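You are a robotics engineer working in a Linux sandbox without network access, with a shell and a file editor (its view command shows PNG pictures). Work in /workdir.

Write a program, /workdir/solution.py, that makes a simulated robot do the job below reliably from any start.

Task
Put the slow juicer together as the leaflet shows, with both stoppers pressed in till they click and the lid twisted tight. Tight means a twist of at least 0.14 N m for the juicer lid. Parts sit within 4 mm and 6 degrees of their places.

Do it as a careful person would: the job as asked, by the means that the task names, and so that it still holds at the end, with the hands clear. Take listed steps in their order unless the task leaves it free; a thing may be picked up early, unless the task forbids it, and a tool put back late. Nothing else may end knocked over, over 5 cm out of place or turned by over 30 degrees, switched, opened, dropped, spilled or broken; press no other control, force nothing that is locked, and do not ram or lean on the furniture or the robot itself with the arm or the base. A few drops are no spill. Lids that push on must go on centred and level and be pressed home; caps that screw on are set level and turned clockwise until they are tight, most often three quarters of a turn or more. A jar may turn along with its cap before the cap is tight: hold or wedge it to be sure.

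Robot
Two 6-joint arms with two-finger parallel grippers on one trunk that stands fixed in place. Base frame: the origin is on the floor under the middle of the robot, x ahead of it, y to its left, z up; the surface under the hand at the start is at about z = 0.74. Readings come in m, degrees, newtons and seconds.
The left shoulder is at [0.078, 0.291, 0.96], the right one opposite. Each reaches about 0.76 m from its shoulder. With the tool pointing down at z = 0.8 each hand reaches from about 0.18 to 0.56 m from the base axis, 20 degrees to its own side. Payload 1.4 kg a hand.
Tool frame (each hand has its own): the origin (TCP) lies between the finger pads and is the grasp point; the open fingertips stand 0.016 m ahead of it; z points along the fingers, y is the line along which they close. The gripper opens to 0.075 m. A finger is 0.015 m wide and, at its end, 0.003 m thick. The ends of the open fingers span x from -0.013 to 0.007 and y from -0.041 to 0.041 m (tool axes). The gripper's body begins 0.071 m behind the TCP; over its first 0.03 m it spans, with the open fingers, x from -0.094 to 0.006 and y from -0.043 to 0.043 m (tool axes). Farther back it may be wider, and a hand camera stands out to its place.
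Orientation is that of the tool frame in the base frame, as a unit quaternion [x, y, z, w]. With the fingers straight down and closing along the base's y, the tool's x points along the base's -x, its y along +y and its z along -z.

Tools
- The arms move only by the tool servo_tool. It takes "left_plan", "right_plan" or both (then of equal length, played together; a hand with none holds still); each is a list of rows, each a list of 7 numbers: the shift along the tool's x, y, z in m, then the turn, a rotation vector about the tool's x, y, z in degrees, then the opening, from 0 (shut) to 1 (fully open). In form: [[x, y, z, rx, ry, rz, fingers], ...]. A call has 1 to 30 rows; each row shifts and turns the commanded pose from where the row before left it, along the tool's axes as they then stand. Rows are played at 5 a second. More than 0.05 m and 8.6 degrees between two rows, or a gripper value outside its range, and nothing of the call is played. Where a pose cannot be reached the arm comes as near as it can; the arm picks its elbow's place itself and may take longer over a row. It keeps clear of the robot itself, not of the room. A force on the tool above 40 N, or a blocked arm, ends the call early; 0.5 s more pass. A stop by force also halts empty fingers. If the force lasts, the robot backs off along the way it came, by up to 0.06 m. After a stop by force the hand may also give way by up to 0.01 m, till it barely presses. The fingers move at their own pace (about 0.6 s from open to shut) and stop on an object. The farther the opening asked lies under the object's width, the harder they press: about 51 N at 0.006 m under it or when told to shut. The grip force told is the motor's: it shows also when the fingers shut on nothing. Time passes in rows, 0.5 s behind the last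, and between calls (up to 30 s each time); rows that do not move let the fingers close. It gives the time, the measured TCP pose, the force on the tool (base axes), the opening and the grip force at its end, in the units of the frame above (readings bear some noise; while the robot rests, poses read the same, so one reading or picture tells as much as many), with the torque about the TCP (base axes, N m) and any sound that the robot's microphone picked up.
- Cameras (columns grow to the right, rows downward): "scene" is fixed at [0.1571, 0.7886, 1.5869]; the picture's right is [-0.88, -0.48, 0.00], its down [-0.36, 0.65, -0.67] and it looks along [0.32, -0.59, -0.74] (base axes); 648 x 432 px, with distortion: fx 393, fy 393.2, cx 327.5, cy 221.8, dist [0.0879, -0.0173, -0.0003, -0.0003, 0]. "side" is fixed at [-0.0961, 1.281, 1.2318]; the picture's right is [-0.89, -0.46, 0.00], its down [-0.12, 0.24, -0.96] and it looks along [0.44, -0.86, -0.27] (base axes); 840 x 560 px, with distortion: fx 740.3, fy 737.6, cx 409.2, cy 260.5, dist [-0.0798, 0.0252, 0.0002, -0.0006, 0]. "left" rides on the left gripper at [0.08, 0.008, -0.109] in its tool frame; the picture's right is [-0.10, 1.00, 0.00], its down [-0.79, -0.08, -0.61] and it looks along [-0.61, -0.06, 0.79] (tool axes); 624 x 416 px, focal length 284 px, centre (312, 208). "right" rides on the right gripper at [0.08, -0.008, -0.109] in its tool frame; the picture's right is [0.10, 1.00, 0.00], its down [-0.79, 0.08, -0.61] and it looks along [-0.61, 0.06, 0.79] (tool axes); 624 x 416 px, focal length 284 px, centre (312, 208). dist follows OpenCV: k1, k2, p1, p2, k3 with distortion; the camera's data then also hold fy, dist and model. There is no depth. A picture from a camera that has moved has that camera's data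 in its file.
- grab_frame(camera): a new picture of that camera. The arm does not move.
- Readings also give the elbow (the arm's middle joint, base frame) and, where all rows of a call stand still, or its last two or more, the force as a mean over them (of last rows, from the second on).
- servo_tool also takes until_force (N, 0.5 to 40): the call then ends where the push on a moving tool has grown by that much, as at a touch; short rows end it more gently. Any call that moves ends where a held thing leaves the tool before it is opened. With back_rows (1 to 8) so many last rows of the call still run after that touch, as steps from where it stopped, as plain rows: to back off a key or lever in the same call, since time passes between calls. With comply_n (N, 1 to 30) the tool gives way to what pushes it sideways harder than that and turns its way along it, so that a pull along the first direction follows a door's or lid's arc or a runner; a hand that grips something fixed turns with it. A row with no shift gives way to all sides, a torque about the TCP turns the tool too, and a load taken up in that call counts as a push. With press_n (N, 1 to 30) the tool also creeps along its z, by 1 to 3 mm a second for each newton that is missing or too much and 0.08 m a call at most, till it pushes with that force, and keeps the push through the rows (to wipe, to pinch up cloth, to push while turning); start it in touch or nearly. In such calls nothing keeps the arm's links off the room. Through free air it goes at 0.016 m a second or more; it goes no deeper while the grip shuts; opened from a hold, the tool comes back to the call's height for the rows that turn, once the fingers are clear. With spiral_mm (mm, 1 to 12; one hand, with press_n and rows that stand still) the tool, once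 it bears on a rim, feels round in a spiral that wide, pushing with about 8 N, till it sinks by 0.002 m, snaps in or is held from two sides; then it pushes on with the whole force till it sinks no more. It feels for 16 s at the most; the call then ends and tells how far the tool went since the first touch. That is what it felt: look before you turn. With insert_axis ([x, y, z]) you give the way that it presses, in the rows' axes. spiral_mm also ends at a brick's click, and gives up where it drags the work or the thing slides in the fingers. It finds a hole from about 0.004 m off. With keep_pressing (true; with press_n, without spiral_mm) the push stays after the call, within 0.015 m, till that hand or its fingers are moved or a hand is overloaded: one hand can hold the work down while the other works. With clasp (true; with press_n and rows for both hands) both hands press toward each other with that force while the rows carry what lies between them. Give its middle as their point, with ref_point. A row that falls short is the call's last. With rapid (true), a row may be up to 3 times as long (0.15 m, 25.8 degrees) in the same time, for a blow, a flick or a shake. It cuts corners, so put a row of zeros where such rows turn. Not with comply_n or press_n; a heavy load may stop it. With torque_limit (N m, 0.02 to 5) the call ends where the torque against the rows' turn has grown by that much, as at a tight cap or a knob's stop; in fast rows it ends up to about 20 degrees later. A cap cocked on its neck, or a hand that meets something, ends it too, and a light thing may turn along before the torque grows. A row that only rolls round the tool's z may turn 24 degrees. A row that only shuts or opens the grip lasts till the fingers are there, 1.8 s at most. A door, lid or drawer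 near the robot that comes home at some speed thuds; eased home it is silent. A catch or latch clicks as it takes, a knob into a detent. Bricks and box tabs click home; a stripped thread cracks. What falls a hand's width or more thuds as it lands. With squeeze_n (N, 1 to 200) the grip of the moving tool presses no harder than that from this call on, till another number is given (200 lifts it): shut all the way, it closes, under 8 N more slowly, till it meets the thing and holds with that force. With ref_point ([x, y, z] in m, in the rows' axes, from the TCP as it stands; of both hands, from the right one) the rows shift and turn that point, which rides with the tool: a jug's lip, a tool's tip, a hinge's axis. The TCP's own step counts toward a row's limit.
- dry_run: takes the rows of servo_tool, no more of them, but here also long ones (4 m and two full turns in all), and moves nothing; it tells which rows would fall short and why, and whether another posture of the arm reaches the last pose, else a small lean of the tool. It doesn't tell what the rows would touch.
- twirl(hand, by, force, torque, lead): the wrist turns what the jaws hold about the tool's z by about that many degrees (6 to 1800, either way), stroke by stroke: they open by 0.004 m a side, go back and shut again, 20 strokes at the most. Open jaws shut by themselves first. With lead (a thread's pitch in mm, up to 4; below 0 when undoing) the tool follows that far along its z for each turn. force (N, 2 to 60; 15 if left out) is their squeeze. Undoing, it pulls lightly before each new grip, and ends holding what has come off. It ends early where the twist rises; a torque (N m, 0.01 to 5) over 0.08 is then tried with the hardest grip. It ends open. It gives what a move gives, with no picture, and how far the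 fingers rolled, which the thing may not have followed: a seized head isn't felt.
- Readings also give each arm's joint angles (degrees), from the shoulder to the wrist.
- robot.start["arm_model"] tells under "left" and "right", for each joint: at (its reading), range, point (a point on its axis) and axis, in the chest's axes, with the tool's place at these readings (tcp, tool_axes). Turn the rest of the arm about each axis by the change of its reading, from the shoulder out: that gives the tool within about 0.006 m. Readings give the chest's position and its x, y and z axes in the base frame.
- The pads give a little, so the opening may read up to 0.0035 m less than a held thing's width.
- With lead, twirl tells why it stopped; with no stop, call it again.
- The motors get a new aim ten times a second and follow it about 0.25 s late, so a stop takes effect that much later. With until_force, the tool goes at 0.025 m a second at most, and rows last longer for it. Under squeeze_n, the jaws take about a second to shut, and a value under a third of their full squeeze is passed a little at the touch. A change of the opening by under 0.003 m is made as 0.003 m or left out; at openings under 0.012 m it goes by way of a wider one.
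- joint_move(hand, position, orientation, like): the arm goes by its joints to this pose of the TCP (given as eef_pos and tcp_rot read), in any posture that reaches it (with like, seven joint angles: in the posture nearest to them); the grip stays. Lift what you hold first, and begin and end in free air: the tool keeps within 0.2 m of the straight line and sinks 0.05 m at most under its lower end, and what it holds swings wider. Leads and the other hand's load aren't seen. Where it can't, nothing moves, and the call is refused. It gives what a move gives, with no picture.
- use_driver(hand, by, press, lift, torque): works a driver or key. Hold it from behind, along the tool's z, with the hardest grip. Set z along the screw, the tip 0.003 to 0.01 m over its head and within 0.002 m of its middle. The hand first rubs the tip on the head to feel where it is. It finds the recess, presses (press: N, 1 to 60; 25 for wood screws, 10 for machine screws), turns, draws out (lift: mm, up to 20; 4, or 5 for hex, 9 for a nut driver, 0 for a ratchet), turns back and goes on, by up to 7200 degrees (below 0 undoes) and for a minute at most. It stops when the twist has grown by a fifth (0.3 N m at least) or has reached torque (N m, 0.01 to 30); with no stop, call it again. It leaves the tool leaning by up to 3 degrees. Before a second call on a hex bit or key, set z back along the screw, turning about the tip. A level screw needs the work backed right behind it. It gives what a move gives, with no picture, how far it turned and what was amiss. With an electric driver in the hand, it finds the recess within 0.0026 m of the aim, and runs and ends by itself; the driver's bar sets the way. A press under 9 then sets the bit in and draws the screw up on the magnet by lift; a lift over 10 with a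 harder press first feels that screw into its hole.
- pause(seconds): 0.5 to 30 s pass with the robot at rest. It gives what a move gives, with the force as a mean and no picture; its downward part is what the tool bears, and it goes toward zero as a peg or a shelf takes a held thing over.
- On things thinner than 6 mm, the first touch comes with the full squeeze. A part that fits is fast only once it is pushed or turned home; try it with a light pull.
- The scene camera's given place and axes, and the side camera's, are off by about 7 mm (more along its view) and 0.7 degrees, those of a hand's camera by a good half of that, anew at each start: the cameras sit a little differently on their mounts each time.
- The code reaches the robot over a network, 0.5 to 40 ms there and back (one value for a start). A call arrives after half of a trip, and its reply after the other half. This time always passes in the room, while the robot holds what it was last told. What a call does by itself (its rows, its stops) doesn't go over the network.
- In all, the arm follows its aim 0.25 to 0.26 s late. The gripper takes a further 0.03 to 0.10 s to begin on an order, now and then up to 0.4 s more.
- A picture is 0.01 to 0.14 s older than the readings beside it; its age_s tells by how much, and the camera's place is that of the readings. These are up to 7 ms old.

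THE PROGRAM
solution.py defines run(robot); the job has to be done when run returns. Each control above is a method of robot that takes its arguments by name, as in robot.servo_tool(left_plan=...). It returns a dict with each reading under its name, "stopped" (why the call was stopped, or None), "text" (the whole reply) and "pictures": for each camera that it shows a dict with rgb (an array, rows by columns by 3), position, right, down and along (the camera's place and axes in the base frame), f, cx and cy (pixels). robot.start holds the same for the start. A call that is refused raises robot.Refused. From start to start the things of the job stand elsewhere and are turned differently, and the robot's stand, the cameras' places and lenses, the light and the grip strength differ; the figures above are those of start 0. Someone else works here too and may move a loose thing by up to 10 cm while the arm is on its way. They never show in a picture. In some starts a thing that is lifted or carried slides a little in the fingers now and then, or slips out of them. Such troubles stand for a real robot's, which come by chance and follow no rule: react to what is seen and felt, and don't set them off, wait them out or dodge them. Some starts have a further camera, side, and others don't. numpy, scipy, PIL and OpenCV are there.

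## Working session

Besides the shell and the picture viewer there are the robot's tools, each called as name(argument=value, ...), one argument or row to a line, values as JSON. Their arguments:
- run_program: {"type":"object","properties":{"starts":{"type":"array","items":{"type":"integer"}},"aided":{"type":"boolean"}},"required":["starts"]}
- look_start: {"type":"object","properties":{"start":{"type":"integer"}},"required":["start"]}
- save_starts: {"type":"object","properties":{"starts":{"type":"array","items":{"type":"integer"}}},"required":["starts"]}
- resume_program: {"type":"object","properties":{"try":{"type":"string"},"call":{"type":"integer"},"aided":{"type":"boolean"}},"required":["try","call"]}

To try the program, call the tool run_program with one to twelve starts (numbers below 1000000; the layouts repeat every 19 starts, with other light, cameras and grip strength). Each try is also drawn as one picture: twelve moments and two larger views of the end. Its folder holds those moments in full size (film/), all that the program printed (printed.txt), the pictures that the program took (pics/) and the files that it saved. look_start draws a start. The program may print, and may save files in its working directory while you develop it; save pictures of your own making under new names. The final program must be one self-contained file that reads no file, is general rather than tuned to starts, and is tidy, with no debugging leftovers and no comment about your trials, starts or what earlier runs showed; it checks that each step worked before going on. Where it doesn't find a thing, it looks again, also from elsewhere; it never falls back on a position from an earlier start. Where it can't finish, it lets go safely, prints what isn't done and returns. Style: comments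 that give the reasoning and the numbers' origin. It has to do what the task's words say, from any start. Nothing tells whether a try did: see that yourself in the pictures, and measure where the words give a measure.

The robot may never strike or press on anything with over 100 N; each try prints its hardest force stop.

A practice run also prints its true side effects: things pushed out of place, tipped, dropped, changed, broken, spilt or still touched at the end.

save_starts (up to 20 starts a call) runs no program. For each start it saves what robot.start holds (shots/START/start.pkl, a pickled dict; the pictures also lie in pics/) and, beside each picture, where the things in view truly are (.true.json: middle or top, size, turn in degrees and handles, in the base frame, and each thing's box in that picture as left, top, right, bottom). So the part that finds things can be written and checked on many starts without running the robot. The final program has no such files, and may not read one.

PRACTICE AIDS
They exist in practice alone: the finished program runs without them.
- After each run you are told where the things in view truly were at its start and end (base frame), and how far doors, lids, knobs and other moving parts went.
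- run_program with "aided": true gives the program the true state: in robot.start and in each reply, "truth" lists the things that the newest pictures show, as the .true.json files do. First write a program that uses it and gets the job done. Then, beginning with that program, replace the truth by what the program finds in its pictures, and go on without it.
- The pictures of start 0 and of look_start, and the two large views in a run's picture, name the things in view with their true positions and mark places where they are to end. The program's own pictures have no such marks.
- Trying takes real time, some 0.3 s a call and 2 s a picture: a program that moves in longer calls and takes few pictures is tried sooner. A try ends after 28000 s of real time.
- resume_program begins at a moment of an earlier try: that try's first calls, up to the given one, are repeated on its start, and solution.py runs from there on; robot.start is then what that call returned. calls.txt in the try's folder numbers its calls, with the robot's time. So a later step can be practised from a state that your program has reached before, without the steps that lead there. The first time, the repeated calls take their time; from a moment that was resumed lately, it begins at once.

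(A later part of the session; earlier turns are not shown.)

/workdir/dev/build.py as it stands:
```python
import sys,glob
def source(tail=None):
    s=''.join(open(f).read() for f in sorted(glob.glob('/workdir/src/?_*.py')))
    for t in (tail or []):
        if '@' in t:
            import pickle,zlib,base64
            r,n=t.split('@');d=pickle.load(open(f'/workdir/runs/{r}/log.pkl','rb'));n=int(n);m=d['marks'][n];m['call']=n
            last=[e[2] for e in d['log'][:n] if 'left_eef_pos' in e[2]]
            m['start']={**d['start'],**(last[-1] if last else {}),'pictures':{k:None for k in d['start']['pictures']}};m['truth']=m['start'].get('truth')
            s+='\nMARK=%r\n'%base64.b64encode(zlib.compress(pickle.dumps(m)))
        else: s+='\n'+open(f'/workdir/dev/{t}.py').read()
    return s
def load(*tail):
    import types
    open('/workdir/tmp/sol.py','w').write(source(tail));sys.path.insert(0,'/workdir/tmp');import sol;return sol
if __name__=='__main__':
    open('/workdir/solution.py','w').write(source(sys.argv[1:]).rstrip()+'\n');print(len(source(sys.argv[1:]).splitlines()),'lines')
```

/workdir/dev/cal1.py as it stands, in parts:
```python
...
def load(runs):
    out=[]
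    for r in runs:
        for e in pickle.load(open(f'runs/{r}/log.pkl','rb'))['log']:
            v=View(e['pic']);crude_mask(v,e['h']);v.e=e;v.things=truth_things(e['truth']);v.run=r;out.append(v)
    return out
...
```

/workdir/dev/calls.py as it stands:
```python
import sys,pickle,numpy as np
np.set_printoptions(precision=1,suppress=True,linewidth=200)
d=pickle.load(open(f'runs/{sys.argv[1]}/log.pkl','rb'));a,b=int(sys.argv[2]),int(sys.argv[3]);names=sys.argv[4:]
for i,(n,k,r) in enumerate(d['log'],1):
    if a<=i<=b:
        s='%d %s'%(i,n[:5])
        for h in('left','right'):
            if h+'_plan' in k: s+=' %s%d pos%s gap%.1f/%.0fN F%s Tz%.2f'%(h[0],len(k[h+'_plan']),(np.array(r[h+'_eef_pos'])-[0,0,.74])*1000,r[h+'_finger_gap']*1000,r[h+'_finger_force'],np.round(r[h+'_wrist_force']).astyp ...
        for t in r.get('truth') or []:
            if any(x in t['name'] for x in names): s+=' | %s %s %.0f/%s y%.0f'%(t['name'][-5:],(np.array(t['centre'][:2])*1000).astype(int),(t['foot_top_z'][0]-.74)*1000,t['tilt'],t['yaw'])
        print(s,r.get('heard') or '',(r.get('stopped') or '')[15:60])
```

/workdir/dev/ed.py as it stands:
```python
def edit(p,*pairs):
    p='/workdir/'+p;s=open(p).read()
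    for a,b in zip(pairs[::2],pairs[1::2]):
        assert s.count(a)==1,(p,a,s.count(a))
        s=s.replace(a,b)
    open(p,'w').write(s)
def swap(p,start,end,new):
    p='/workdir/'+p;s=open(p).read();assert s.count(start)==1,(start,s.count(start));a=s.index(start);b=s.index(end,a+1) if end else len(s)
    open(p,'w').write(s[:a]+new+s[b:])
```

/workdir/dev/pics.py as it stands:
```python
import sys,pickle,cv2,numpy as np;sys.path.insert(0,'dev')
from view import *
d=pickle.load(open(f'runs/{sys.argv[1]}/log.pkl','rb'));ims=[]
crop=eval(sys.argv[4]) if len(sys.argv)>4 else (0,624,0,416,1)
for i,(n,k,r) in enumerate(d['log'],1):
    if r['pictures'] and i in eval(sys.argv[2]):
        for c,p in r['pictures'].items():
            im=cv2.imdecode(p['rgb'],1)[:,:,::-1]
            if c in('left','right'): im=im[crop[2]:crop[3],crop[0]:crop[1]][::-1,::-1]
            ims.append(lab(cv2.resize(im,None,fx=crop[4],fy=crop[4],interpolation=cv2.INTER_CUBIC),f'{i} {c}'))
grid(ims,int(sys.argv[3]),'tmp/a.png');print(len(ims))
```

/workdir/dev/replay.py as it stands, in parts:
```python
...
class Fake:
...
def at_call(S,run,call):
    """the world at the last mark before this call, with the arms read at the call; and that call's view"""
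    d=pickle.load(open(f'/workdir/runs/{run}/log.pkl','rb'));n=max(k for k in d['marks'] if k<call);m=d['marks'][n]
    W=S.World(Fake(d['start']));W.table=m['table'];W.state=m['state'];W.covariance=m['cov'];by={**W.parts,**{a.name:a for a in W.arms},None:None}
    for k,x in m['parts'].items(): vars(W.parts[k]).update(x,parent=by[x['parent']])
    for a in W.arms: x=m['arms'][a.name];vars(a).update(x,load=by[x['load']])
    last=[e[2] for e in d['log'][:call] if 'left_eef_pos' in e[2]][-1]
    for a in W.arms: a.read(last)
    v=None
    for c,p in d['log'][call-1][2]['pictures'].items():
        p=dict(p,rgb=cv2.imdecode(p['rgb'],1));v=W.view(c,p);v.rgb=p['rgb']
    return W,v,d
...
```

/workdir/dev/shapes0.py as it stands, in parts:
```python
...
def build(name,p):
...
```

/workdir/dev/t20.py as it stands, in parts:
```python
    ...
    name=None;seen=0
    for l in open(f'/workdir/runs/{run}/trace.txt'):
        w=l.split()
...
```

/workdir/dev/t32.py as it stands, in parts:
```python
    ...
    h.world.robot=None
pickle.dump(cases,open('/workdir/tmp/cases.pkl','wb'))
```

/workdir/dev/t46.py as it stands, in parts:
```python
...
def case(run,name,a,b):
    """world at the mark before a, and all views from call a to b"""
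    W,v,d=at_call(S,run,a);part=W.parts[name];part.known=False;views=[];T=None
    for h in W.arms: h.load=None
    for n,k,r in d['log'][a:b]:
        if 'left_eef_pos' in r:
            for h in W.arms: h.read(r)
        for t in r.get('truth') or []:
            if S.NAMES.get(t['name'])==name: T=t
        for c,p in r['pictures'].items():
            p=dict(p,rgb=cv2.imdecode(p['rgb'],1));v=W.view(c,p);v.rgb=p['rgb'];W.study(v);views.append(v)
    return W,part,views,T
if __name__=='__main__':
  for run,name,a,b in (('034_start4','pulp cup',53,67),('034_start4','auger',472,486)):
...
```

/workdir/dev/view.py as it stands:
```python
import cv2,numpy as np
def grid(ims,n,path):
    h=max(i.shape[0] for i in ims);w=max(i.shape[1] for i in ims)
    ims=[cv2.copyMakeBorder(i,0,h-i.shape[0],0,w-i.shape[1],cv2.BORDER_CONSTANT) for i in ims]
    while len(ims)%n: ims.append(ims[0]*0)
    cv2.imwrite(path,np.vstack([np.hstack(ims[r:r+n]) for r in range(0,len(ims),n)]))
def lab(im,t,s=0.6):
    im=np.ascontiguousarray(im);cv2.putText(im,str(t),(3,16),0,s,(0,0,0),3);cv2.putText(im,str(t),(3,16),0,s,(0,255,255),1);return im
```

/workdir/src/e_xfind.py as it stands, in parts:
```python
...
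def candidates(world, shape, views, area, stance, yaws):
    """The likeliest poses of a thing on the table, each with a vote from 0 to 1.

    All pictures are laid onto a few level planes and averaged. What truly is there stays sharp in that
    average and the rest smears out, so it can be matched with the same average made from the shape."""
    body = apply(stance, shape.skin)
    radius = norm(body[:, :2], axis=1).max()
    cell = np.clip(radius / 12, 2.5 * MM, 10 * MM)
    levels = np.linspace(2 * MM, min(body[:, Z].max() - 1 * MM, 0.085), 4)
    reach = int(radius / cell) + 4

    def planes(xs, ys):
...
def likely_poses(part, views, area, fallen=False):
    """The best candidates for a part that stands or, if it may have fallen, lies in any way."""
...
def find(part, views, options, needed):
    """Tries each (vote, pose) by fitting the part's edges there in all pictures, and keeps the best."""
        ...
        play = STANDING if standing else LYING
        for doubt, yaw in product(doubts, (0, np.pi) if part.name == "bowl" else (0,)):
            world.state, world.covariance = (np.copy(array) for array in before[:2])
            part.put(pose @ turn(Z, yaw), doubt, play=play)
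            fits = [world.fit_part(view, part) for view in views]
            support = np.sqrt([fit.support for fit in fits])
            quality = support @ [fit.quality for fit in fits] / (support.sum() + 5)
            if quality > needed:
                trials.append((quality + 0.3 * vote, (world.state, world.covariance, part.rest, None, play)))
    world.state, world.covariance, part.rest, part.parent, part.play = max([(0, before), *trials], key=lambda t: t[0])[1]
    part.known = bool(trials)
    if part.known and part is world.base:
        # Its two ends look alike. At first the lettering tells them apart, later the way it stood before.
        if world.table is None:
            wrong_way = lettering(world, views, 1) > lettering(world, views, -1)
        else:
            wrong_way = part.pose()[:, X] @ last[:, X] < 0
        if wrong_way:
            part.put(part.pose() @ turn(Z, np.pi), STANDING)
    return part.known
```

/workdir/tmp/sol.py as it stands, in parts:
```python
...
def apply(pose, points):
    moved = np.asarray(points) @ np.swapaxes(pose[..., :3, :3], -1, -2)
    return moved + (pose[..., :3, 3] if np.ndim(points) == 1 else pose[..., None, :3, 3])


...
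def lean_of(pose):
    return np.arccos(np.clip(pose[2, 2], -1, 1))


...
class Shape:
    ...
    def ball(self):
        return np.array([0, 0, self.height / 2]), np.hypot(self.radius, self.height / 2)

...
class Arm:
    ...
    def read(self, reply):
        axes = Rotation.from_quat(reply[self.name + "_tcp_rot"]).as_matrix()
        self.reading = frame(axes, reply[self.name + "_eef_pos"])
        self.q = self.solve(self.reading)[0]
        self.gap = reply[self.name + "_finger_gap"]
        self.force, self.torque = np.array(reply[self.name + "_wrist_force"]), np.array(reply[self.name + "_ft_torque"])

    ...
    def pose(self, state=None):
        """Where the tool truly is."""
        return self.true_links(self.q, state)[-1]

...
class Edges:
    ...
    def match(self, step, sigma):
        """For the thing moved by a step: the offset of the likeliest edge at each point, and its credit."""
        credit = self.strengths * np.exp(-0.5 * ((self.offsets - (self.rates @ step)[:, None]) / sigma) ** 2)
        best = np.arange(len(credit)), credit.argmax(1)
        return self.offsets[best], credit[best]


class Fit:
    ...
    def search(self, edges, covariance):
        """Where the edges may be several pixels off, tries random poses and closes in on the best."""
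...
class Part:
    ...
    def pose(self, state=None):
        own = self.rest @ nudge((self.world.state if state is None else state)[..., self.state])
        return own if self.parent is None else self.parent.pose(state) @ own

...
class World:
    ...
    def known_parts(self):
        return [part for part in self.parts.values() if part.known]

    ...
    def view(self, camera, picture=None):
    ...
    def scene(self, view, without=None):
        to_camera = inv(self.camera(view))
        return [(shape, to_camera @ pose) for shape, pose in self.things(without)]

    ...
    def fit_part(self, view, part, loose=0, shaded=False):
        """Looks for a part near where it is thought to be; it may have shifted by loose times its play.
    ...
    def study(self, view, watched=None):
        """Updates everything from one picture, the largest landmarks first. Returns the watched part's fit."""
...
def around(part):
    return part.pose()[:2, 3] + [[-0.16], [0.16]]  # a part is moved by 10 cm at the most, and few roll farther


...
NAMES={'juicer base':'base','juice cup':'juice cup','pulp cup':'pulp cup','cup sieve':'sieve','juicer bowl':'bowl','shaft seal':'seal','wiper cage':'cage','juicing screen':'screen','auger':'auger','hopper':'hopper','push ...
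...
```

View /workdir/tmp/a.png

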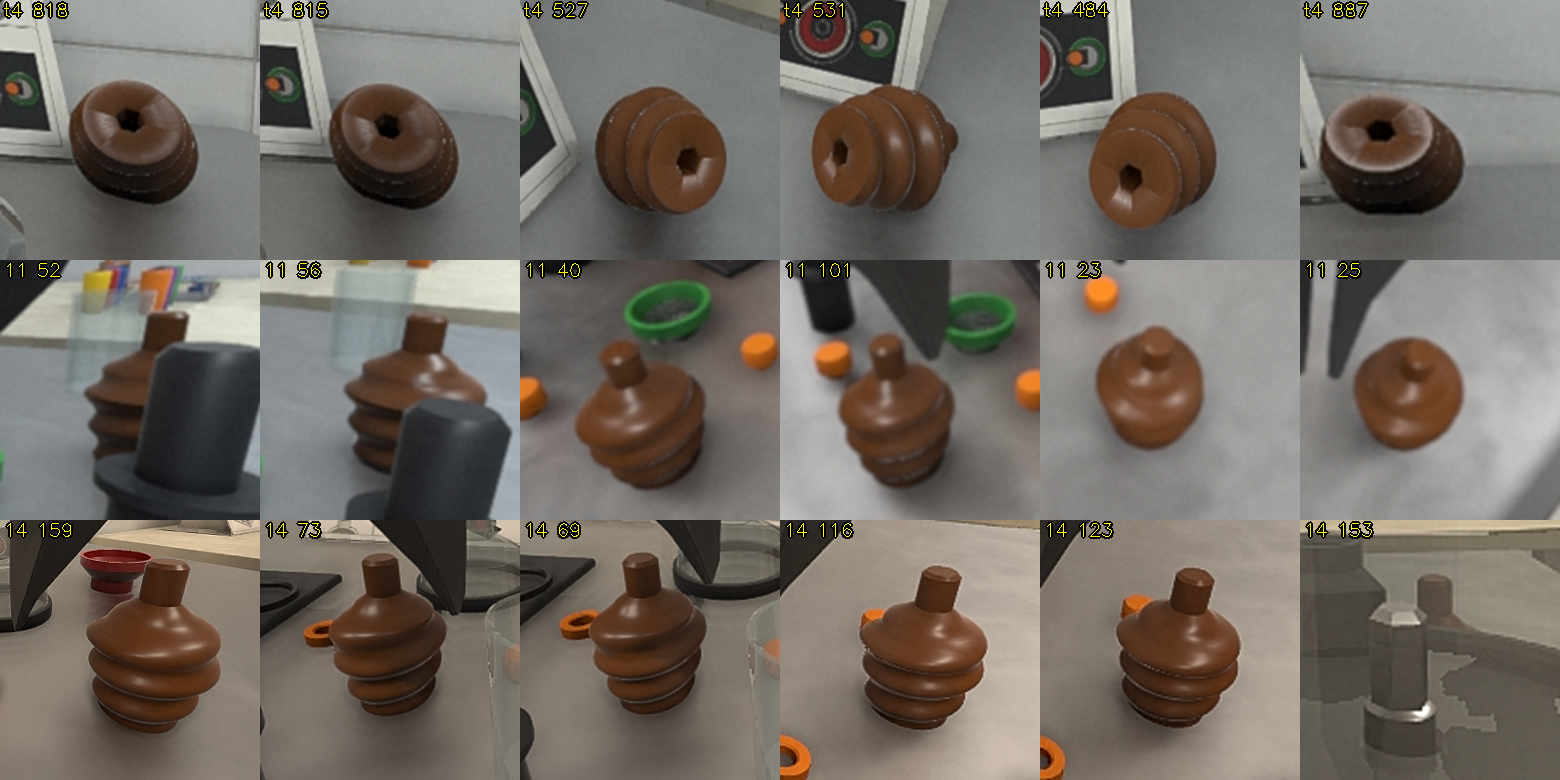

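```bash
cd /workdir && grep -A22 "FELL juice cup" runs/034_start7/trace.txt | cut -c1-125; grep -A14 "FELL cage" runs/034_start7/trace.txt | cut -c1-125;  grep -A75 "FELL pulp st" runs/034_start14/trace.txt | grep -v look| cut -c1-125; grep -h "sought" runs/034_*/trace.txt | grep -v "pulp stopper" | cut -c1-100
```

```text
  !! 82 exp x FELL juice cup 88
  !! 82 move Dropped let fall
  sought 144 juice cup  at[168. 585.  27.] err[-199  982    0] foot-7 tilt88 lean89
  relocated 144 juice cup  at[168. 585.  27.] err[-199  982    0] foot-7 tilt88
== 144 juice cup left tilt80 cost6.4 
  !! 147 confirm Lost the juice cup isn't where it was
  spotted 151 juice cup False 0  at[168. 585.  27.] err[-199  983    0] foot-7 tilt88
  sought 211 juice cup  at[ 380. -370.   24.] err[ 0 -3 -3] foot-7 tilt88 lean88
  relocated 211 juice cup  at[ 380. -370.   24.] err[ 0 -3 -3] foot-7 tilt88
== 211 juice cup right tilt70 cost2.8 
    look 213 q0.39 n69 j5 L1  at[ 380. -370.   23.] err[ 0 -3 -3] foot-7 tilt88 gap74.0
    look 217 q0.38 n81 j4 L1  at[ 380. -370.   23.] err[ 0 -3 -4] foot-7 tilt88 gap74.0
    look 220 q0.40 n101 j3 L1  at[ 380. -370.   23.] err[ 0 -3 -3] foot-7 tilt88 gap74.0
    held 225 q0.34 n81 j5 L1  at[ 382. -372.   62.] err[ 1 -4 -3] foot31 tilt88 gap55.6
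    held 228 q0.49 n80 j20 L1  off[-2.6  0.5 15.3] lean1 err[1 3 1] foot24 tilt1 gap55.6
    held 233 q0.48 n81 j6 L1  off[-1.4 -0.5  9.5] lean1 err[1 3 2] foot19 tilt1 gap55.6
    held 237 q0.50 n71 j4 L1  off[1.7 2.5 2.2] lean1 err[1 4 1] foot12 tilt2 gap55.6
  descend 237 True aside [0. 0.] F [-0.  0.  2.]
    seen 241 q0.69 n50 j2 L1  off[2.6 3.  0.6] lean0 err[2 4 0] foot12 tilt0
  moved 241 juice cup False
== 241 juice cup right tilt42 cost2.5 
    look 243 q0.54 n68 j12 L1  off[ 1.5  1.6 -0.3] lean0 err[ 0  2 -1] foot12 tilt0 gap66.6
    look 247 q0.45 n78 j4 L1  off[ 1.9  2.2 -0.5] lean0 err[ 1  2 -1] foot12 tilt0 gap66.6
  !! 380 exp x FELL cage 0
  !! 380 move Dropped let fall
  sought 441 cage  at[323. 383.   0.] err[-1  0 -1] foot0 tilt0 lean0
  relocated 441 cage  at[323. 383.   0.] err[-1  0 -1] foot0 tilt0
== 441 cage left tilt35 cost2.8 
    look 443 q0.72 n496 j1 L1  at[323. 383.   0.] err[-1  1 -1] foot0 tilt0 gap21.8
    look 447 q0.70 n565 j1 L1  at[323. 383.   0.] err[-1  1 -1] foot0 tilt0 gap21.8
    look 450 q0.61 n620 j1 L1  at[323. 383.   0.] err[-1  1 -1] foot0 tilt0 gap21.8
    held 454 q0.64 n606 j1 L1  at[321. 383.  39.] err[ 0  1 -1] foot39 tilt1 gap4.5
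    held 456 q0.64 n445 j0 L1  off[-2.5 -0.6 72.4] lean0 err[ 0  0 -1] foot201 tilt0 gap4.5
    held 461 q0.66 n451 j0 L1  off[-0.9  0.3 60.5] lean0 err[0 0 0] foot189 tilt0 gap4.5
    held 473 q0.54 n479 j1 L1  off[ 0.6  0.8 -0.1] lean1 err[ 0  0 -1] foot129 tilt0 gap4.5
  descend 473 True aside [0. 0.] F [ 4. -2.  5.]
    seen 477 q0.68 n402 j0 L1  off[0.3 0.3 0.1] lean0 err[-1  0 -1] foot129 tilt0
  moved 477 cage True
  !! 376 exp x FELL pulp stopper 90
  !! 376 move Dropped let fall
  sought 394 pulp stopper  at[ 504. -319.   -0.] err[ 1 -2 -3] foot-4 tilt90 lean0
  relocated 394 pulp stopper  at[ 504. -319.   -0.] err[ 1 -2 -3] foot-4 tilt90
== 394 pulp stopper right tilt35 cost4.5 via [360. -40.]
    held 407 q0.58 n40 j3 L0S  at[ 505. -318.   39.] err[ 6 -4 -3] foot34 tilt90 gap22.4
    held 409 q0.53 n40 j0 L0S  at[360. -42.  36.] err[ 3  4 -3] foot31 tilt90 gap22.4
    held 414 q0.63 n40 j1 L0S  at[360. -39.  10.] err[ 3  5 -4] foot6 tilt90 gap22.4
    held 418 q0.56 n40 j1 L0S  at[360. -40.  -1.] err[ 3  5 -4] foot-5 tilt90 gap22.4
  descend 418 True aside [0. 0.] F [ 0. -1.  1.]
    seen 422 q0.44 n58 j8 L1  at[358. -44.  -0.] err[ 1  1 -3] foot-5 tilt90
  moved 422 pulp stopper False
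== 422 pulp stopper left tilt30 cost1.3 
    held 438 q0.45 n31 j8 L1  at[359. -42.  40.] err[ 1  1 -3] foot34 tilt90 gap18.7
    held 440 q0.69 n31 j1 L0S  off[ 1.1  1.5 22.9] lean1 err[ 2 -1 -3] foot164 tilt89 gap18.6
    held 445 q0.71 n31 j0 L0S  off[ 0.4  0.2 13.7] lean0 err[ 3  0 -3] foot155 tilt89 gap18.6
    held 449 q0.53 n23 j1 L0S  off[ 0.8 -0.8  3.7] lean1 err[ 2  0 -3] foot145 tilt89 gap19.2
  descend 449 True aside [0. 0.] F [0. 1. 5.]
  finished 455 False  off[-2.8 -5.8 -3.7] lean1 err[ -2  -3 -10] foot145 tilt88 F [-1. 12. 24.] T [-0.1 -0.7  0.5]
    held 458 q0.64 n33 j1 L0S  off[-0.6 -2.2 12. ] lean0 err[ 3  1 -3] foot153 tilt89 gap19.2
    held 462 q0.58 n22 j0 L0S  off[ 1.5 -1.5  3.6] lean1 err[ 3  1 -3] foot145 tilt88 gap19.2
  descend 462 True aside [0. 0.] F [ 1. -0.  3.]
  finished 468 False  off[-2.2 -6.6 -3.4] lean1 err[-2 -4 -9] foot145 tilt88 F [-2. 12. 23.] T [ 1.2 -1.8  1.5]
    held 471 q0.58 n33 j2 L0S  off[ 0.9 -0.5 11.7] lean0 err[ 2  0 -3] foot153 tilt89 gap19.2
    held 475 q0.57 n26 j0 L0S  off[ 2.5 -0.5  4.7] lean1 err[ 2  1 -3] foot146 tilt89 gap19.2
  descend 475 False aside [1.8 0. ] F [1. 0. 2.]
    held 478 q0.60 n33 j1 L0S  off[-0.4  0.4 11.7] lean1 err[ 2  1 -2] foot153 tilt89 gap19.2
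    held 482 q0.55 n24 j0 L0S  off[1.2 0.  4.8] lean1 err[ 3  1 -3] foot146 tilt88 gap19.2
  descend 482 False aside [-1.5  1.1] F [0. 1. 4.]
    held 485 q0.59 n33 j0 L0S  off[ 1.4 -0.4 11. ] lean1 err[ 2  0 -3] foot152 tilt89 gap19.2
    held 490 q0.10 n61 j-1 L7  off[ 1.5 -1.7  3.4] lean1 err[ 2  1 -4] foot145 tilt89 gap19.2
  descend 490 True aside [ 0.6 -1.7] F [-0.  1.  3.]
  finished 496 False  off[-2.6 -5.2 -4.9] lean1 err[ -2  -2 -11] foot145 tilt89 F [-1. 12. 25.] T [ 0.4 -1.1  0.8]
  !! 497 bring Trouble the pulp stopper doesn't go down
    held 499 q0.36 n32 j1 L1  off[ 1.5 -2.5 40.5] lean1 err[ 2  1 -2] foot182 tilt89 gap19.1
    held 501 q0.41 n33 j2 L1  at[363. -39.  38.] err[ 2  1 -3] foot33 tilt89 gap19.1
    held 506 q0.40 n33 j1 L1  at[360. -40.  10.] err[ 2  1 -3] foot4 tilt89 gap19.1
    held 510 q0.33 n33 j1 L1  at[360. -40.  -0.] err[ 1  1 -3] foot-5 tilt89 gap19.1
  descend 510 True aside [0. 0.] F [-2.  4.  7.]
    seen 514 q0.34 n59 j1 L1  at[358. -40.  -0.] err[-1  1 -3] foot-4 tilt90
  moved 514 pulp stopper False
== 514 pulp stopper left tilt42 cost1.6 
    held 527 q0.61 n41 j4 L0S  at[359. -39.  39.] err[ 0  3 -2] foot33 tilt90 gap18.5
    held 529 q0.60 n40 j1 L0S  off[-0.1 -0.5 23.4] lean1 err[ 1  2 -1] foot164 tilt90 gap18.3
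    held 534 q0.58 n39 j0 L0S  off[-0.5 -0.1 13.5] lean1 err[ 1  3 -2] foot154 tilt90 gap18.3
    held 538 q0.57 n28 j1 L0S  off[ 1.4 -0.3  4.4] lean1 err[ 1  2 -1] foot145 tilt90 gap19.0
  descend 538 True aside [0. 0.] F [-2.  2.  5.]
  finished 544 False  off[-5.6 -3.  -5.5] lean1 err[ -5   0 -11] foot145 tilt90 F [-3. 13. 24.] T [ 0.8 -1.8  0.7]
    held 547 q0.63 n40 j1 L0S  off[-0.1 -0.5 10.9] lean0 err[ 3  3 -2] foot151 tilt90 gap19.1
    held 552 q0.11 n17 j-1 L7  off[ 1.6 -0.1  4.4] lean1 err[ 2  3 -1] foot145 tilt90 gap19.1
  descend 552 True aside [0. 0.] F [-0.  1.  7.]
  finished 558 False  off[-5.9 -2.9 -5.9] lean1 err[ -5   0 -12] foot145 tilt90 F [-4. 12. 24.] T [ 0.9 -2.   1.7]
    held 561 q0.62 n40 j1 L0S  off[ 2.9 -0.4 11.9] lean0 err[ 2  3 -2] foot152 tilt90 gap19.1
    held 566 q0.59 n30 j1 L0S  off[ 1.6 -0.3  4.4] lean1 err[ 2  2 -1] foot145 tilt90 gap19.1
  descend 566 True aside [1.8 0. ] F [-2.  1.  7.]
  finished 572 False  off[-5.8 -2.8 -5.7] lean1 err[ -5   0 -11] foot145 tilt89 F [-2. 12. 23.] T [ 1.  -1.8  1.1]
  !! 573 bring Trouble the pulp stopper doesn't go down
    held 575 q0.58 n40 j0 L0S  off[ 0.5 -1.9 44.1] lean1 err[ 2  4 -2] foot184 tilt90 gap19.1
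    held 577 q0.34 n42 j0 L1  at[363. -43.  34.] err[ 0  2 -1] foot28 tilt90 gap19.1
    held 582 q0.35 n42 j0 L1  at[360. -41.  10.] err[ 1  3 -2] foot3 tilt90 gap19.1
    held 586 q0.63 n41 j0 L0S  at[360. -41.   1.] err[ 1  2 -2] foot-5 tilt90 gap19.1
  descend 586 True aside [0. 0.] F [-4.  4.  8.]
    seen 592 q0.40 n46 j1 L1  at[360. -43.   0.] err[ 0  1 -3] foot-5 tilt90
  moved 592 pulp stopper False
== 592 pulp stopper left tilt29 cost2.5 
  sought 42 juice cup  at[ 354. -393.    0.] err[ 0 -3 -1] foot0 tilt0 lean0
  sought 103 juice cup  at[ 356. -370.    0.] err[ 0 -3 -1] foot0 tilt0 lean0
  sought 393 juice stopper  at[ 389. -203.   -0.] err[-1 -2 -1] foot0 tilt0 lean0
  sought 223 cage  at[381. 236.  -0.] err[-1  0 -1] foot0 tilt0 lean0
  sought 290 screen  at[453. 452.  28.] err[-2  1 -2] foot-31 tilt78 lean78
  sought 812 hopper  at[ 545. -391.    0.] err[ 0 -2 -1] foot0 tilt0 lean0
  sought 875 pusher  at[ 243. -207.   17.] err[ 0 -1 -2] foot-11 tilt84 lean84
  sought 246 seal  at[ 333. -105.    0.] err[-1 -1 -4] foot-1 tilt169 lean0
  sought 313 cage  at[326. 243.   0.] err[ 0  1 -1] foot0 tilt0 lean0
  sought 384 screen  at[344. 421.  29.] err[-1  2 -1] foot-23 tilt78 lean78
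  sought 909 hopper  at[ 255. -395.    0.] err[-1 -2 -1] foot0 tilt0 lean0
  sought 144 juice cup  at[168. 585.  27.] err[-199  982    0] foot-7 tilt88 lean89
  sought 211 juice cup  at[ 380. -370.   24.] err[ 0 -3 -3] foot-7 tilt88 lean88
  sought 441 cage  at[323. 383.   0.] err[-1  0 -1] foot0 tilt0 lean0
  sought 508 screen  at[363. 508.  29.] err[-1  2 -1] foot-23 tilt78 lean78
  sought 741 hopper  at[ 604. -414.   -0.] err[ 0 -1 -1] foot0 tilt0 lean0
  sought 806 pusher  at[ 469. -237.   15.] err[ 0 -1 -3] foot-10 tilt84 lean83
```

```bash
cd /workdir && python3 - <<'E'
import pickle
d=pickle.load(open('runs/034_start7/log.pkl','rb'))
last=None
for i,(n,k,r) in enumerate(d['log']):
    for t in r.get('truth') or []:
        if t['name']=='wiper cage' and i>450 and t['yaw']!=last: last=t['yaw'];print(i+1,t['yaw'],end='; ')
E
grep -E "^==|descend|finished" runs/034_start7/trace.txt | sed -n '14,30p'; grep -A14 "== 508 screen" runs/034_start7/trace.txt | cut -c1-120
```

```text
452 -127.0; 455 -99.0; 635 -114.0; 691 -115.0; 699 -114.0; 702 -115.0;   descend 354 True aside [0. 0.] F [ 2. -1.  2.]
  finished 361 True  off[ -3.8   2.9 -10.1] lean2 err[ -4   3 -11] foot129 tilt1 F [-2. -0. 22.] T [ 0.9 -2.7 -0.3]
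== 365 cage left tilt35 cost2.6 
== 441 cage left tilt35 cost2.8 
  descend 473 True aside [0. 0.] F [ 4. -2.  5.]
== 477 screen left tilt40 cost3.8 
== 508 screen left tilt45 cost4.2 
  descend 537 True aside [0. 0.] F [0. 0. 0.]
== 541 auger left tilt55 cost3.7 
  descend 565 True aside [0. 0.] F [-2. -0. -0.]
  descend 573 True aside [0 0] F [ 0. -0.  1.]
  finished 574 True  off[-1.8  1.6 -2.9] lean1 err[-1  1 -3] foot137 tilt0 F [ 1. -1.  6.] T [-0.5 -0.8 -0.4]
== 578 pulp stopper left tilt40 cost1.7 
  descend 602 True aside [0. 0.] F [-2.  0.  1.]
  finished 605 True  off[-3.6 -4.1 -3. ] lean1 err[-2 -3 -4] foot146 tilt0 F [ 1.  5. 11.] T [ 1.6 -0.3  0.8]
== 608 juice stopper right tilt40 cost1.2 
  descend 634 True aside [0. 0.] F [1. 1. 1.]
== 508 screen left tilt45 cost4.2 
    look 510 q0.70 n214 j4 L1  at[363. 508.  29.] err[-1  1 -1] foot-23 tilt78 gap21.4
    look 514 q0.68 n241 j7 L1  at[363. 508.  29.] err[-1  1 -1] foot-23 tilt78 gap21.4
    look 517 q0.68 n273 j2 L1  at[363. 508.  29.] err[-1  1 -1] foot-23 tilt78 gap21.4
    held 521 q0.74 n254 j2 L1  at[362. 510.  65.] err[-1  1 -1] foot14 tilt78 gap4.0
    held 524 q0.76 n252 j0 L1  off[-2.1  1.8 80.5] lean0 err[-1 -1 -1] foot210 tilt0 gap4.0
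    held 529 q0.66 n187 j1 L1  off[-2.1  1.6 34.7] lean0 err[ 0  0 -1] foot163 tilt0 gap4.0
    held 537 q0.61 n145 j0 L1  off[ 0.5 -0.1 -0.2] lean0 err[ 0  0 -1] foot129 tilt0 gap4.0
  descend 537 True aside [0. 0.] F [0. 0. 0.]
    seen 541 q0.65 n126 j0 L1  off[0.2 0.4 0. ] lean0 err[-1  0 -1] foot129 tilt0
  moved 541 screen True
== 541 auger left tilt55 cost3.7 
    look 543 q0.79 n36 j1 L1  at[410. -92.  -0.] err[-1 -1 -1] foot0 tilt0 gap35.8
    look 547 q0.66 n36 j0 L1  at[410. -92.  -0.] err[-1 -1 -1] foot0 tilt0 gap35.8
    look 550 q0.72 n57 j1 L1  at[410. -92.  -0.] err[-1 -1 -1] foot0 tilt0 gap35.8
```

```bash
cd /workdir && python3 dev/calls.py 034_start7 631 642 "cage" "bowl" "screen" | cut -c1-220; for f in runs/03[1-4]*/printed.txt; do tail -1 $f | cut -c1-110; done; python3 - <<'E'
import json,glob
print(open(sorted(glob.glob('/workdir/shots/0/pics/*scene.true.json')+glob.glob('/workdir/shots/*/pics/*scene.true.json'))[0]).read()[:1500])
E
```

```text
631 servo r3 pos[538.5  -8.8 184.7] gap22.9/36N F[2 1 0] Tz0.01 |  bowl [555  75] 125/0 y-99 |  cage [556  76] 129/0 y-99 | creen [556  75] 129/0 y114  
632 servo r3 pos[538.6  -8.5 182.3] gap22.9/36N F[1 0 1] Tz-0.03 |  bowl [555  75] 125/0 y-99 |  cage [556  76] 129/0 y-99 | creen [556  75] 129/0 y114  
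633 servo r3 pos[538.1  -8.6 178. ] gap22.9/37N F[1 1 1] Tz0.03 |  bowl [555  75] 125/0 y-99 |  cage [556  76] 129/0 y-99 | creen [556  75] 129/0 y114  
634 grab_ |  bowl [555  75] 125/0 y-99 |  cage [556  76] 129/0 y-99 | creen [556  75] 129/0 y114  
635 servo r7 pos[537.3  -3.  177.4] gap22.9/37N F[ 1 -3  3] Tz-0.03 |  bowl [556  77] 125/0 y-99 |  cage [557  77] 129/0 y-114 | creen [557  77] 129/0 y56  
636 servo r8 pos[536.4  -3.  175.7] gap22.9/37N F[-1 -4  5] Tz-0.05 |  bowl [556  77] 125/0 y-99 |  cage [557  77] 129/0 y-114 | creen [557  77] 129/0 y56  
637 servo r6 pos[535.8  -2.5 174.2] gap22.9/37N F[ 1 -4 12] Tz-0.04 |  bowl [556  77] 125/0 y-99 |  cage [557  77] 129/0 y-114 | creen [557  77] 129/0 y56  
638 servo r6 pos[535.5  -2.5 173. ] gap22.9/37N F[-2 -6 13] Tz-0.02 |  bowl [556  77] 125/0 y-99 |  cage [557  77] 129/0 y-114 | creen [557  77] 129/0 y56  
639 servo r5 pos[534.8  -2.2 171.1] gap22.9/37N F[-4 -9 17] Tz-0.04 |  bowl [556  77] 125/0 y-99 |  cage [557  77] 129/0 y-114 | creen [557  77] 129/0 y56 snap 
640 servo r4 pos[538.1  -3.5 175.2] gap22.9/37N F[-2 -3  4] Tz-0.01 |  bowl [556  77] 125/0 y-99 |  cage [557  77] 129/0 y-114 | creen [557  77] 129/0 y56  
641 servo r1 pos[536.2  -2.9 173.6] gap32.9/0N F[-1 -1  1] Tz0.03 |  bowl [556  77] 125/0 y-99 |  cage [557  77] 129/0 y-114 | creen [557  77] 129/0 y56  
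642 servo r5 pos[526.  -17.5 218.4] gap32.9/0N F[ 0  0 -1] Tz-0.03 |  bowl [556  77] 125/0 y-99 |  cage [557  77] 129/0 y-114 | creen [557  77] 129/0 y56  
OFF sieve[-293.1   71.2  -84. ] t0 y0; bowl[  80.9  167.6 -125. ] t0 y-144; seal[-237.2 -175.  -129. ] t0 y0; 
OFF sieve[-2.7  2.  -0. ] t0 y0 | calls 513 real 993 cpu 95
OFF sieve[-3.6  1.  -0. ] t0 y0; cage[-251. -141. -129.] t0 y-17; screen[-381. -119. -129.] t0 y0; auger[ 110.
all seated | calls 550 real 968 cpu 105
all seated | calls 540 real 1046 cpu 185
OFF cage[ -95.5  185.4 -129. ] t0 y10; screen[ -39.5  371.  -129. ] t0 y0; auger[  -7.1 -320.8 -137. ] t0 y0; 
OFF seal[ 123.  114. -129.] t0 y0; cage[-242.  -88. -129.] t0 y25; screen[-401. -164. -129.] t0 y0 | calls 189
all seated | calls 724 real 1892 cpu 120
OFF pulp cup[2.6 1.3 0. ] t0 y0; stopper[ 1.2 -2.6  0. ] t0 y0 | calls 515 real 1127 cpu 109
OFF sieve[-131. -269.  -84.] t0 y0; bowl[  77.5  243.4 -125. ] t0 y-142; seal[-210.8 -191.8 -129. ] t0 y0 | ca
all seated | calls 534 real 1195 cpu 99
OFF pulp cup[2.6 1.3 0. ] t0 y0; stopper[-1.2  2.6  0. ] t0 y0 | calls 686 real 1354 cpu 142
all seated | calls 544 real 1284 cpu 103
all seated | calls 658 real 1393 cpu 147
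OFF stopper[-1.4  2.8  0. ] t0 y0 | calls 621 real 1396 cpu 145
all seated | calls 541 real 1264 cpu 112
OFF juice cup[128.9 -45.  -28. ] t88 y0; sieve[-107.  -271.6  -84. ] t0 y0; bowl[ 137.  232. -125.] t0 y-146 |
all seated | calls 577 real 1354 cpu 133
all seated | calls 561 real 1031 cpu 115
all seated | calls 912 real 1817 cpu 239
OFF pulp cup[ 127.8 -164.5  -28. ] t88 y0; seal[0. 0. 0.] t180 y0; auger[ 387.4  225.1 -154. ] t116 y0 | calls
OFF cage[-1.1  0.8  0. ] t0 y-16 | calls 845 real 1615 cpu 290
{"time_s": 0.0, "things": [{"name": "juicer base", "centre": [0.589, 0.145, 0.818], "size": [0.27, 0.14, 0.157], "yaw": -80.0, "tilt": 0, "foot_top_z": [0.74, 0.897], "box": [267, 171, 345, 259]}, {"name": "juice cup", "centre": [0.389, -0.37, 0.783], "size": [0.057, 0.056, 0.085], "yaw": 37.0, "tilt": 0, "foot_top_z": [0.74, 0.825], "box": [426, 119, 447, 149]}, {"name": "pulp cup", "centre": [0.348, 0.374, 0.783], "size": [0.057, 0.056, 0.085], "yaw": 19.0, "tilt": 0, "foot_top_z": [0.74, 0.825], "box": [334, 287, 360, 327]}, {"name": "cup sieve", "centre": [0.416, 0.01, 0.752], "size": [0.058, 0.057, 0.025], "yaw": -77.0, "tilt": 0, "foot_top_z": [0.74, 0.765], "box": [372, 198, 392, 215]}, {"name": "juicer bowl", "centre": [0.642, 0.453, 0.769], "size": [0.2, 0.108, 0.058], "yaw": -129.0, "tilt": 0, "foot_top_z": [0.74, 0.798], "box": [181, 260, 266, 311]}, {"name": "shaft seal", "centre": [0.369, -0.072, 0.744], "size": [0.028, 0.027, 0.008], "yaw": -175.0, "tilt": 0, "foot_top_z": [0.74, 0.748]}, {"name": "wiper cage", "centre": [0.454, 0.376, 0.773], "size": [0.099, 0.099, 0.066], "yaw": -88.0, "tilt": 0, "foot_top_z": [0.74, 0.806], "box": [284, 267, 327, 317]}, {"name": "juicing screen", "centre": [0.441, 0.55, 0.779], "size": [0.086, 0.086, 0.078], "yaw": 132.0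, "tilt": 0, "foot_top_z": [0.74, 0.818], "box": [244, 328, 288, 378]}, {"name": "auger", "centre": [0.385, 0.232, 0.784], "size": [0.06, 0.06, 0.088], "yaw": -171.0, "tilt": 0, "foot_top_z": [0.74, 0.828], "b
```

```bash
cd /workdir/dev && cat > t47.py <<'E'
# saves the searches after drops as small cases: tmp/cases/*.pkl
import sys,os,re;from build import load;from replay import *
S=load('aid','rec');os.makedirs('/workdir/tmp/cases',exist_ok=True)
for run in sys.argv[1:]:
    d=pickle.load(open(f'/workdir/runs/{run}/log.pkl','rb'));L=open(f'/workdir/runs/{run}/trace.txt').read().splitlines();name=None
    for i,l in enumerate(L):
        m=re.match(r'== \d+ (.*?) (left|right)',l)
        if m: name=m[1]
        m=re.match(r'  !! (\d+) \w+ Dropped',l)
        if not m: continue
        a=int(m[1]);e=next((x for x in L[i+1:] if 'sought' in x or 'nowhere' in x),None)
        if not e: continue
        b=int(re.search(r'\d+',e)[0]);n=max(k for k in d['marks'] if k<=a+1)
        log=[x for x in d['log'][a:b]]
        pickle.dump(dict(start=d['start'],mark=d['marks'][n],name=name,log=log,before=[x[2] for x in d['log'][:a] if 'left_eef_pos' in x[2]][-1]),open(f'/workdir/tmp/cases/{run}_{a:04d}_{name.replace(" ","")}.pkl','wb'));print(run,a,b,name)
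E
OMP_NUM_THREADS=1 timeout 500 python3 t47.py 034_start4 034_start7 034_start11 034_start14; du -sh ../tmp/cases; cd ..; python3 dev/pics.py 034_start7 "range(83,96)" 3 "(0,624,0,416,0.8)"
```

```text
034_start4 52 122 pulp cup
034_start4 230 246 seal
034_start4 297 313 cage
034_start4 368 384 screen
034_start4 471 531 auger
034_start4 893 909 hopper
034_start4 955 1024 pusher
034_start7 82 144 juice cup
034_start7 380 441 cage
034_start7 492 508 screen
034_start7 725 741 hopper
034_start7 788 806 pusher
034_start11 87 103 juice cup
034_start11 377 393 juice stopper
034_start14 207 223 cage
034_start14 274 290 screen
034_start14 376 394 pulp stopper
034_start14 796 812 hopper
034_start14 858 875 pusher
173M	../tmp/cases
6
```

View /workdir/tmp/a.png

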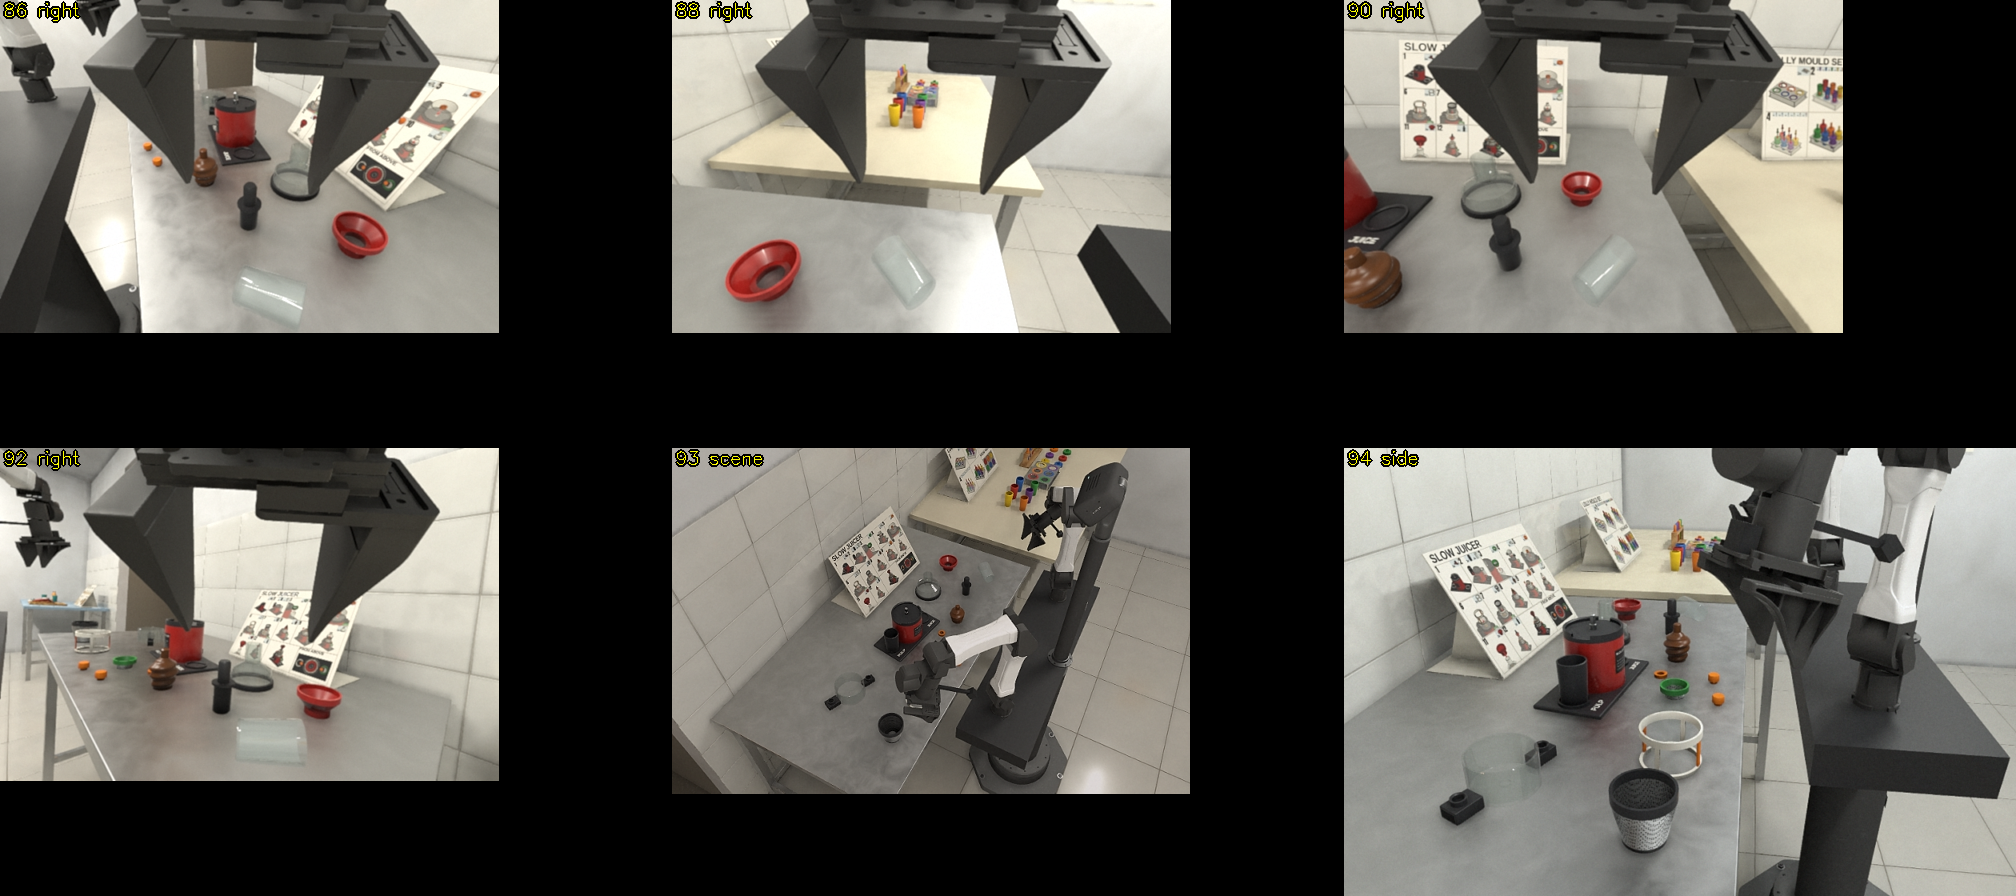

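```bash
cd /workdir && cp -r src tmp/src_ctx10_start && cd dev && cat > t48.py <<'E'
# the search after a drop, on saved cases.  usage: t48.py pattern [nviews] [-v]
import sys,time,glob;from build import load;from replay import *
S=load('aid','rec');np.set_printoptions(precision=2,suppress=True,linewidth=170)
def case(f,count=8):
    d=pickle.load(open(f,'rb'));m=d['mark']
    W=S.World(Fake(d['start']));W.table=m['table'];W.state=m['state'];W.covariance=m['cov'];by={**W.parts,**{a.name:a for a in W.arms},None:None}
    for k,x in m['parts'].items(): vars(W.parts[k]).update(x,parent=by[x['parent']])
    for a in W.arms: x=m['arms'][a.name];vars(a).update(x,load=None);a.read(d['before'])
    part=W.parts[d['name']];part.known=False;views=[];T=None;last=part.pose()
    for n,k,r in d['log']:
        if len(views)>=count: break
        if 'left_eef_pos' in r:
            for h in W.arms: h.read(r)
        ts=[t for t in r.get('truth') or [] if S.NAMES.get(t['name'])==part.name or 'stopper' in t['name'] and 'stopper' in part.name]
        others=[S.apply(p.pose(),p.shape.ball()[0]) for p in W.known_parts() if 'stopper' in p.name]
        ts=[t for t in ts if 'stopper' not in t['name'] or all(np.linalg.norm(o-t['centre'])>.012 for o in others)]
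        if ts: T=ts[0]
        for c,p in r['pictures'].items():
            p=dict(p,rgb=cv2.imdecode(p['rgb'],1));v=W.view(c,p);v.rgb=p['rgb'];W.study(v);views.append(v)
    b=next(t for t in d['start']['truth'] if t['name']=='juicer base')
    return W,part,views,T,last
def err(part,pose,T): return '%s lean %.0f/%s'%(np.round((S.apply(pose,part.shape.ball()[0])-T['centre'])*1000).astype(int),S.lean_of(pose)/S.DEG,T['tilt'])
if __name__=='__main__':
  for f in sorted(glob.glob('/workdir/tmp/cases/*%s*'%sys.argv[1])):
    W,part,views,T,last=case(f,int(sys.argv[2]) if len(sys.argv)>2 else 8);t0=time.time()
    opts=S.likely_poses(part,views,S.around(part),True);t1=time.time()
    if '-v' in sys.argv:
        for o in opts:
            st=(W.state.copy(),W.covariance.copy());ok=S.find(part,views,[o],.1)
            fits=[W.fit_part(v,part) for v in views]
            print('    %.2f'%o[0],err(part,o[1],T),'->',err(part,part.pose(),T),'Q%.2f'%getattr(part,'quality',0),' '.join('%.2f/%d'%(f.quality,f.support) for f in fits));W.state,W.covariance=st;part.known=False
    ok=S.find(part,views,opts,.2)
    print(f[19:-4],ok,err(part,part.pose(),T),'Q%.2f'%getattr(part,'quality',0),len(opts),'opts %.0f+%.0f s'%(t1-t0,time.time()-t1),flush=True)
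E
python3 - <<'E'
from ed import *
edit('src/e_xfind.py','''    part.known = bool(trials)
''','''    part.known = bool(trials)
    part.quality = max([t[2] for t in trials if t[0] == max(u[0] for u in trials)] or [0])  # DEV
''','''trials.append((quality + 0.3 * vote, (world.state, world.covariance, part.rest, None, play)))''','''trials.append((quality + 0.3 * vote, (world.state, world.covariance, part.rest, None, play), quality))''')
E
(OMP_NUM_THREADS=1 timeout 550 python3 t48.py "start[47]_" > ../tmp/o1.txt 2>&1 &  OMP_NUM_THREADS=1 timeout 550 python3 t48.py "start1" > ../tmp/o2.txt 2>&1; wait); cat ../tmp/o1.txt ../tmp/o2.txt
```

```text
034_start4_0052_pulpcup True [-1  1  0] lean 77/77 Q0.39 6 opts 2+2 s
Traceback (most recent call last):
  File "/workdir/dev/t48.py", line 33, in <module>
    print(f[19:-4],ok,err(part,part.pose(),T),'Q%.2f'%getattr(part,'quality',0),len(opts),'opts %.0f+%.0f s'%(t1-t0,time.time()-t1),flush=True)
                      ~~~^^^^^^^^^^^^^^^^^^^^
  File "/workdir/dev/t48.py", line 22, in err
    def err(part,pose,T): return '%s lean %.0f/%s'%(np.round((S.apply(pose,part.shape.ball()[0])-T['centre'])*1000).astype(int),S.lean_of(pose)/S.DEG,T['tilt'])
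                                                                                                 ~^^^^^^^^^^
TypeError: 'NoneType' object is not subscriptable
Traceback (most recent call last):
  File "/workdir/dev/t48.py", line 25, in <module>
    W,part,views,T,last=case(f,int(sys.argv[2]) if len(sys.argv)>2 else 8);t0=time.time()
                        ~~~~^^^^^^^^^^^^^^^^^^^^^^^^^^^^^^^^^^^^^^^^^^^^^^
  File "/workdir/dev/t48.py", line 6, in case
    W=S.World(Fake(d['start']));W.table=m['table'];W.state=m['state'];W.covariance=m['cov'];by={**W.parts,**{a.name:a for a in W.arms},None:None}
      ^^^^^^^
AttributeError: module 'sol' has no attribute 'World'
```

```bash
cd /workdir/dev && python3 - <<'E'
from ed import *
edit('dev/build.py',"open('/workdir/tmp/sol.py','w').write(source(tail));","import os;t='/workdir/tmp/sol%d.tmp'%os.getpid();open(t,'w').write(source(tail));os.replace(t,'/workdir/tmp/sol.py');")
edit('dev/t48.py',"def err(part,pose,T): return ","def err(part,pose,T): return T and ")
E
cat > ../tmp/both.sh <<'E'
cd /workdir/dev
(OMP_NUM_THREADS=1 timeout 560 python3 t48.py "${P1:-start[47]_}" $@ > ../tmp/o1.txt 2>&1 &  OMP_NUM_THREADS=1 timeout 560 python3 t48.py "${P2:-start1}" $@ > ../tmp/o2.txt 2>&1; wait); cat ../tmp/o1.txt ../tmp/o2.txt
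E
bash ../tmp/both.sh
```

```text
034_start4_0052_pulpcup True [-1  1  0] lean 77/77 Q0.39 6 opts 2+2 s
034_start4_0230_seal True None Q0.66 2 opts 2+0 s
034_start4_0297_cage True [-3  1  0] lean 0/0 Q0.60 5 opts 10+4 s
034_start4_0368_screen True [-3  2  0] lean 78/78 Q0.68 5 opts 2+2 s
034_start4_0471_auger True [-20  10  14] lean 64/116 Q0.24 2 opts 2+0 s
034_start4_0893_hopper True [-5 -1  0] lean 0/0 Q0.71 3 opts 2+1 s
034_start4_0955_pusher False [-10  -5   0] lean 0/34 Q0.00 8 opts 4+3 s
034_start7_0082_juicecup True [ 3 -2 -4] lean 93/88 Q0.29 8 opts 2+2 s
034_start7_0380_cage False [ 42 -54   0] lean 0/0 Q0.00 8 opts 10+6 s
034_start7_0492_screen True [1 1 0] lean 78/78 Q0.69 8 opts 2+2 s
034_start7_0725_hopper True [ 1 -1  0] lean 0/0 Q0.61 3 opts 2+1 s
034_start7_0788_pusher True [ 1 -2 -2] lean 83/84 Q0.58 5 opts 4+1 s
034_start11_0087_juicecup True [-1  1  0] lean 0/0 Q0.43 2 opts 2+0 s
034_start11_0377_juicestopper True [-3  1  0] lean 0/0 Q0.66 5 opts 4+1 s
034_start14_0207_cage True [-4 -2  0] lean 0/0 Q0.67 3 opts 11+2 s
034_start14_0274_screen True [-5 -2 -1] lean 78/78 Q0.73 8 opts 2+2 s
034_start14_0376_pulpstopper True [-3 -4 -2] lean 0/90 Q0.50 5 opts 4+1 s
034_start14_0796_hopper True [-4 -4  0] lean 0/0 Q0.68 3 opts 2+1 s
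034_start14_0858_pusher True [-5 -3 -1] lean 84/84 Q0.67 8 opts 4+2 s
```

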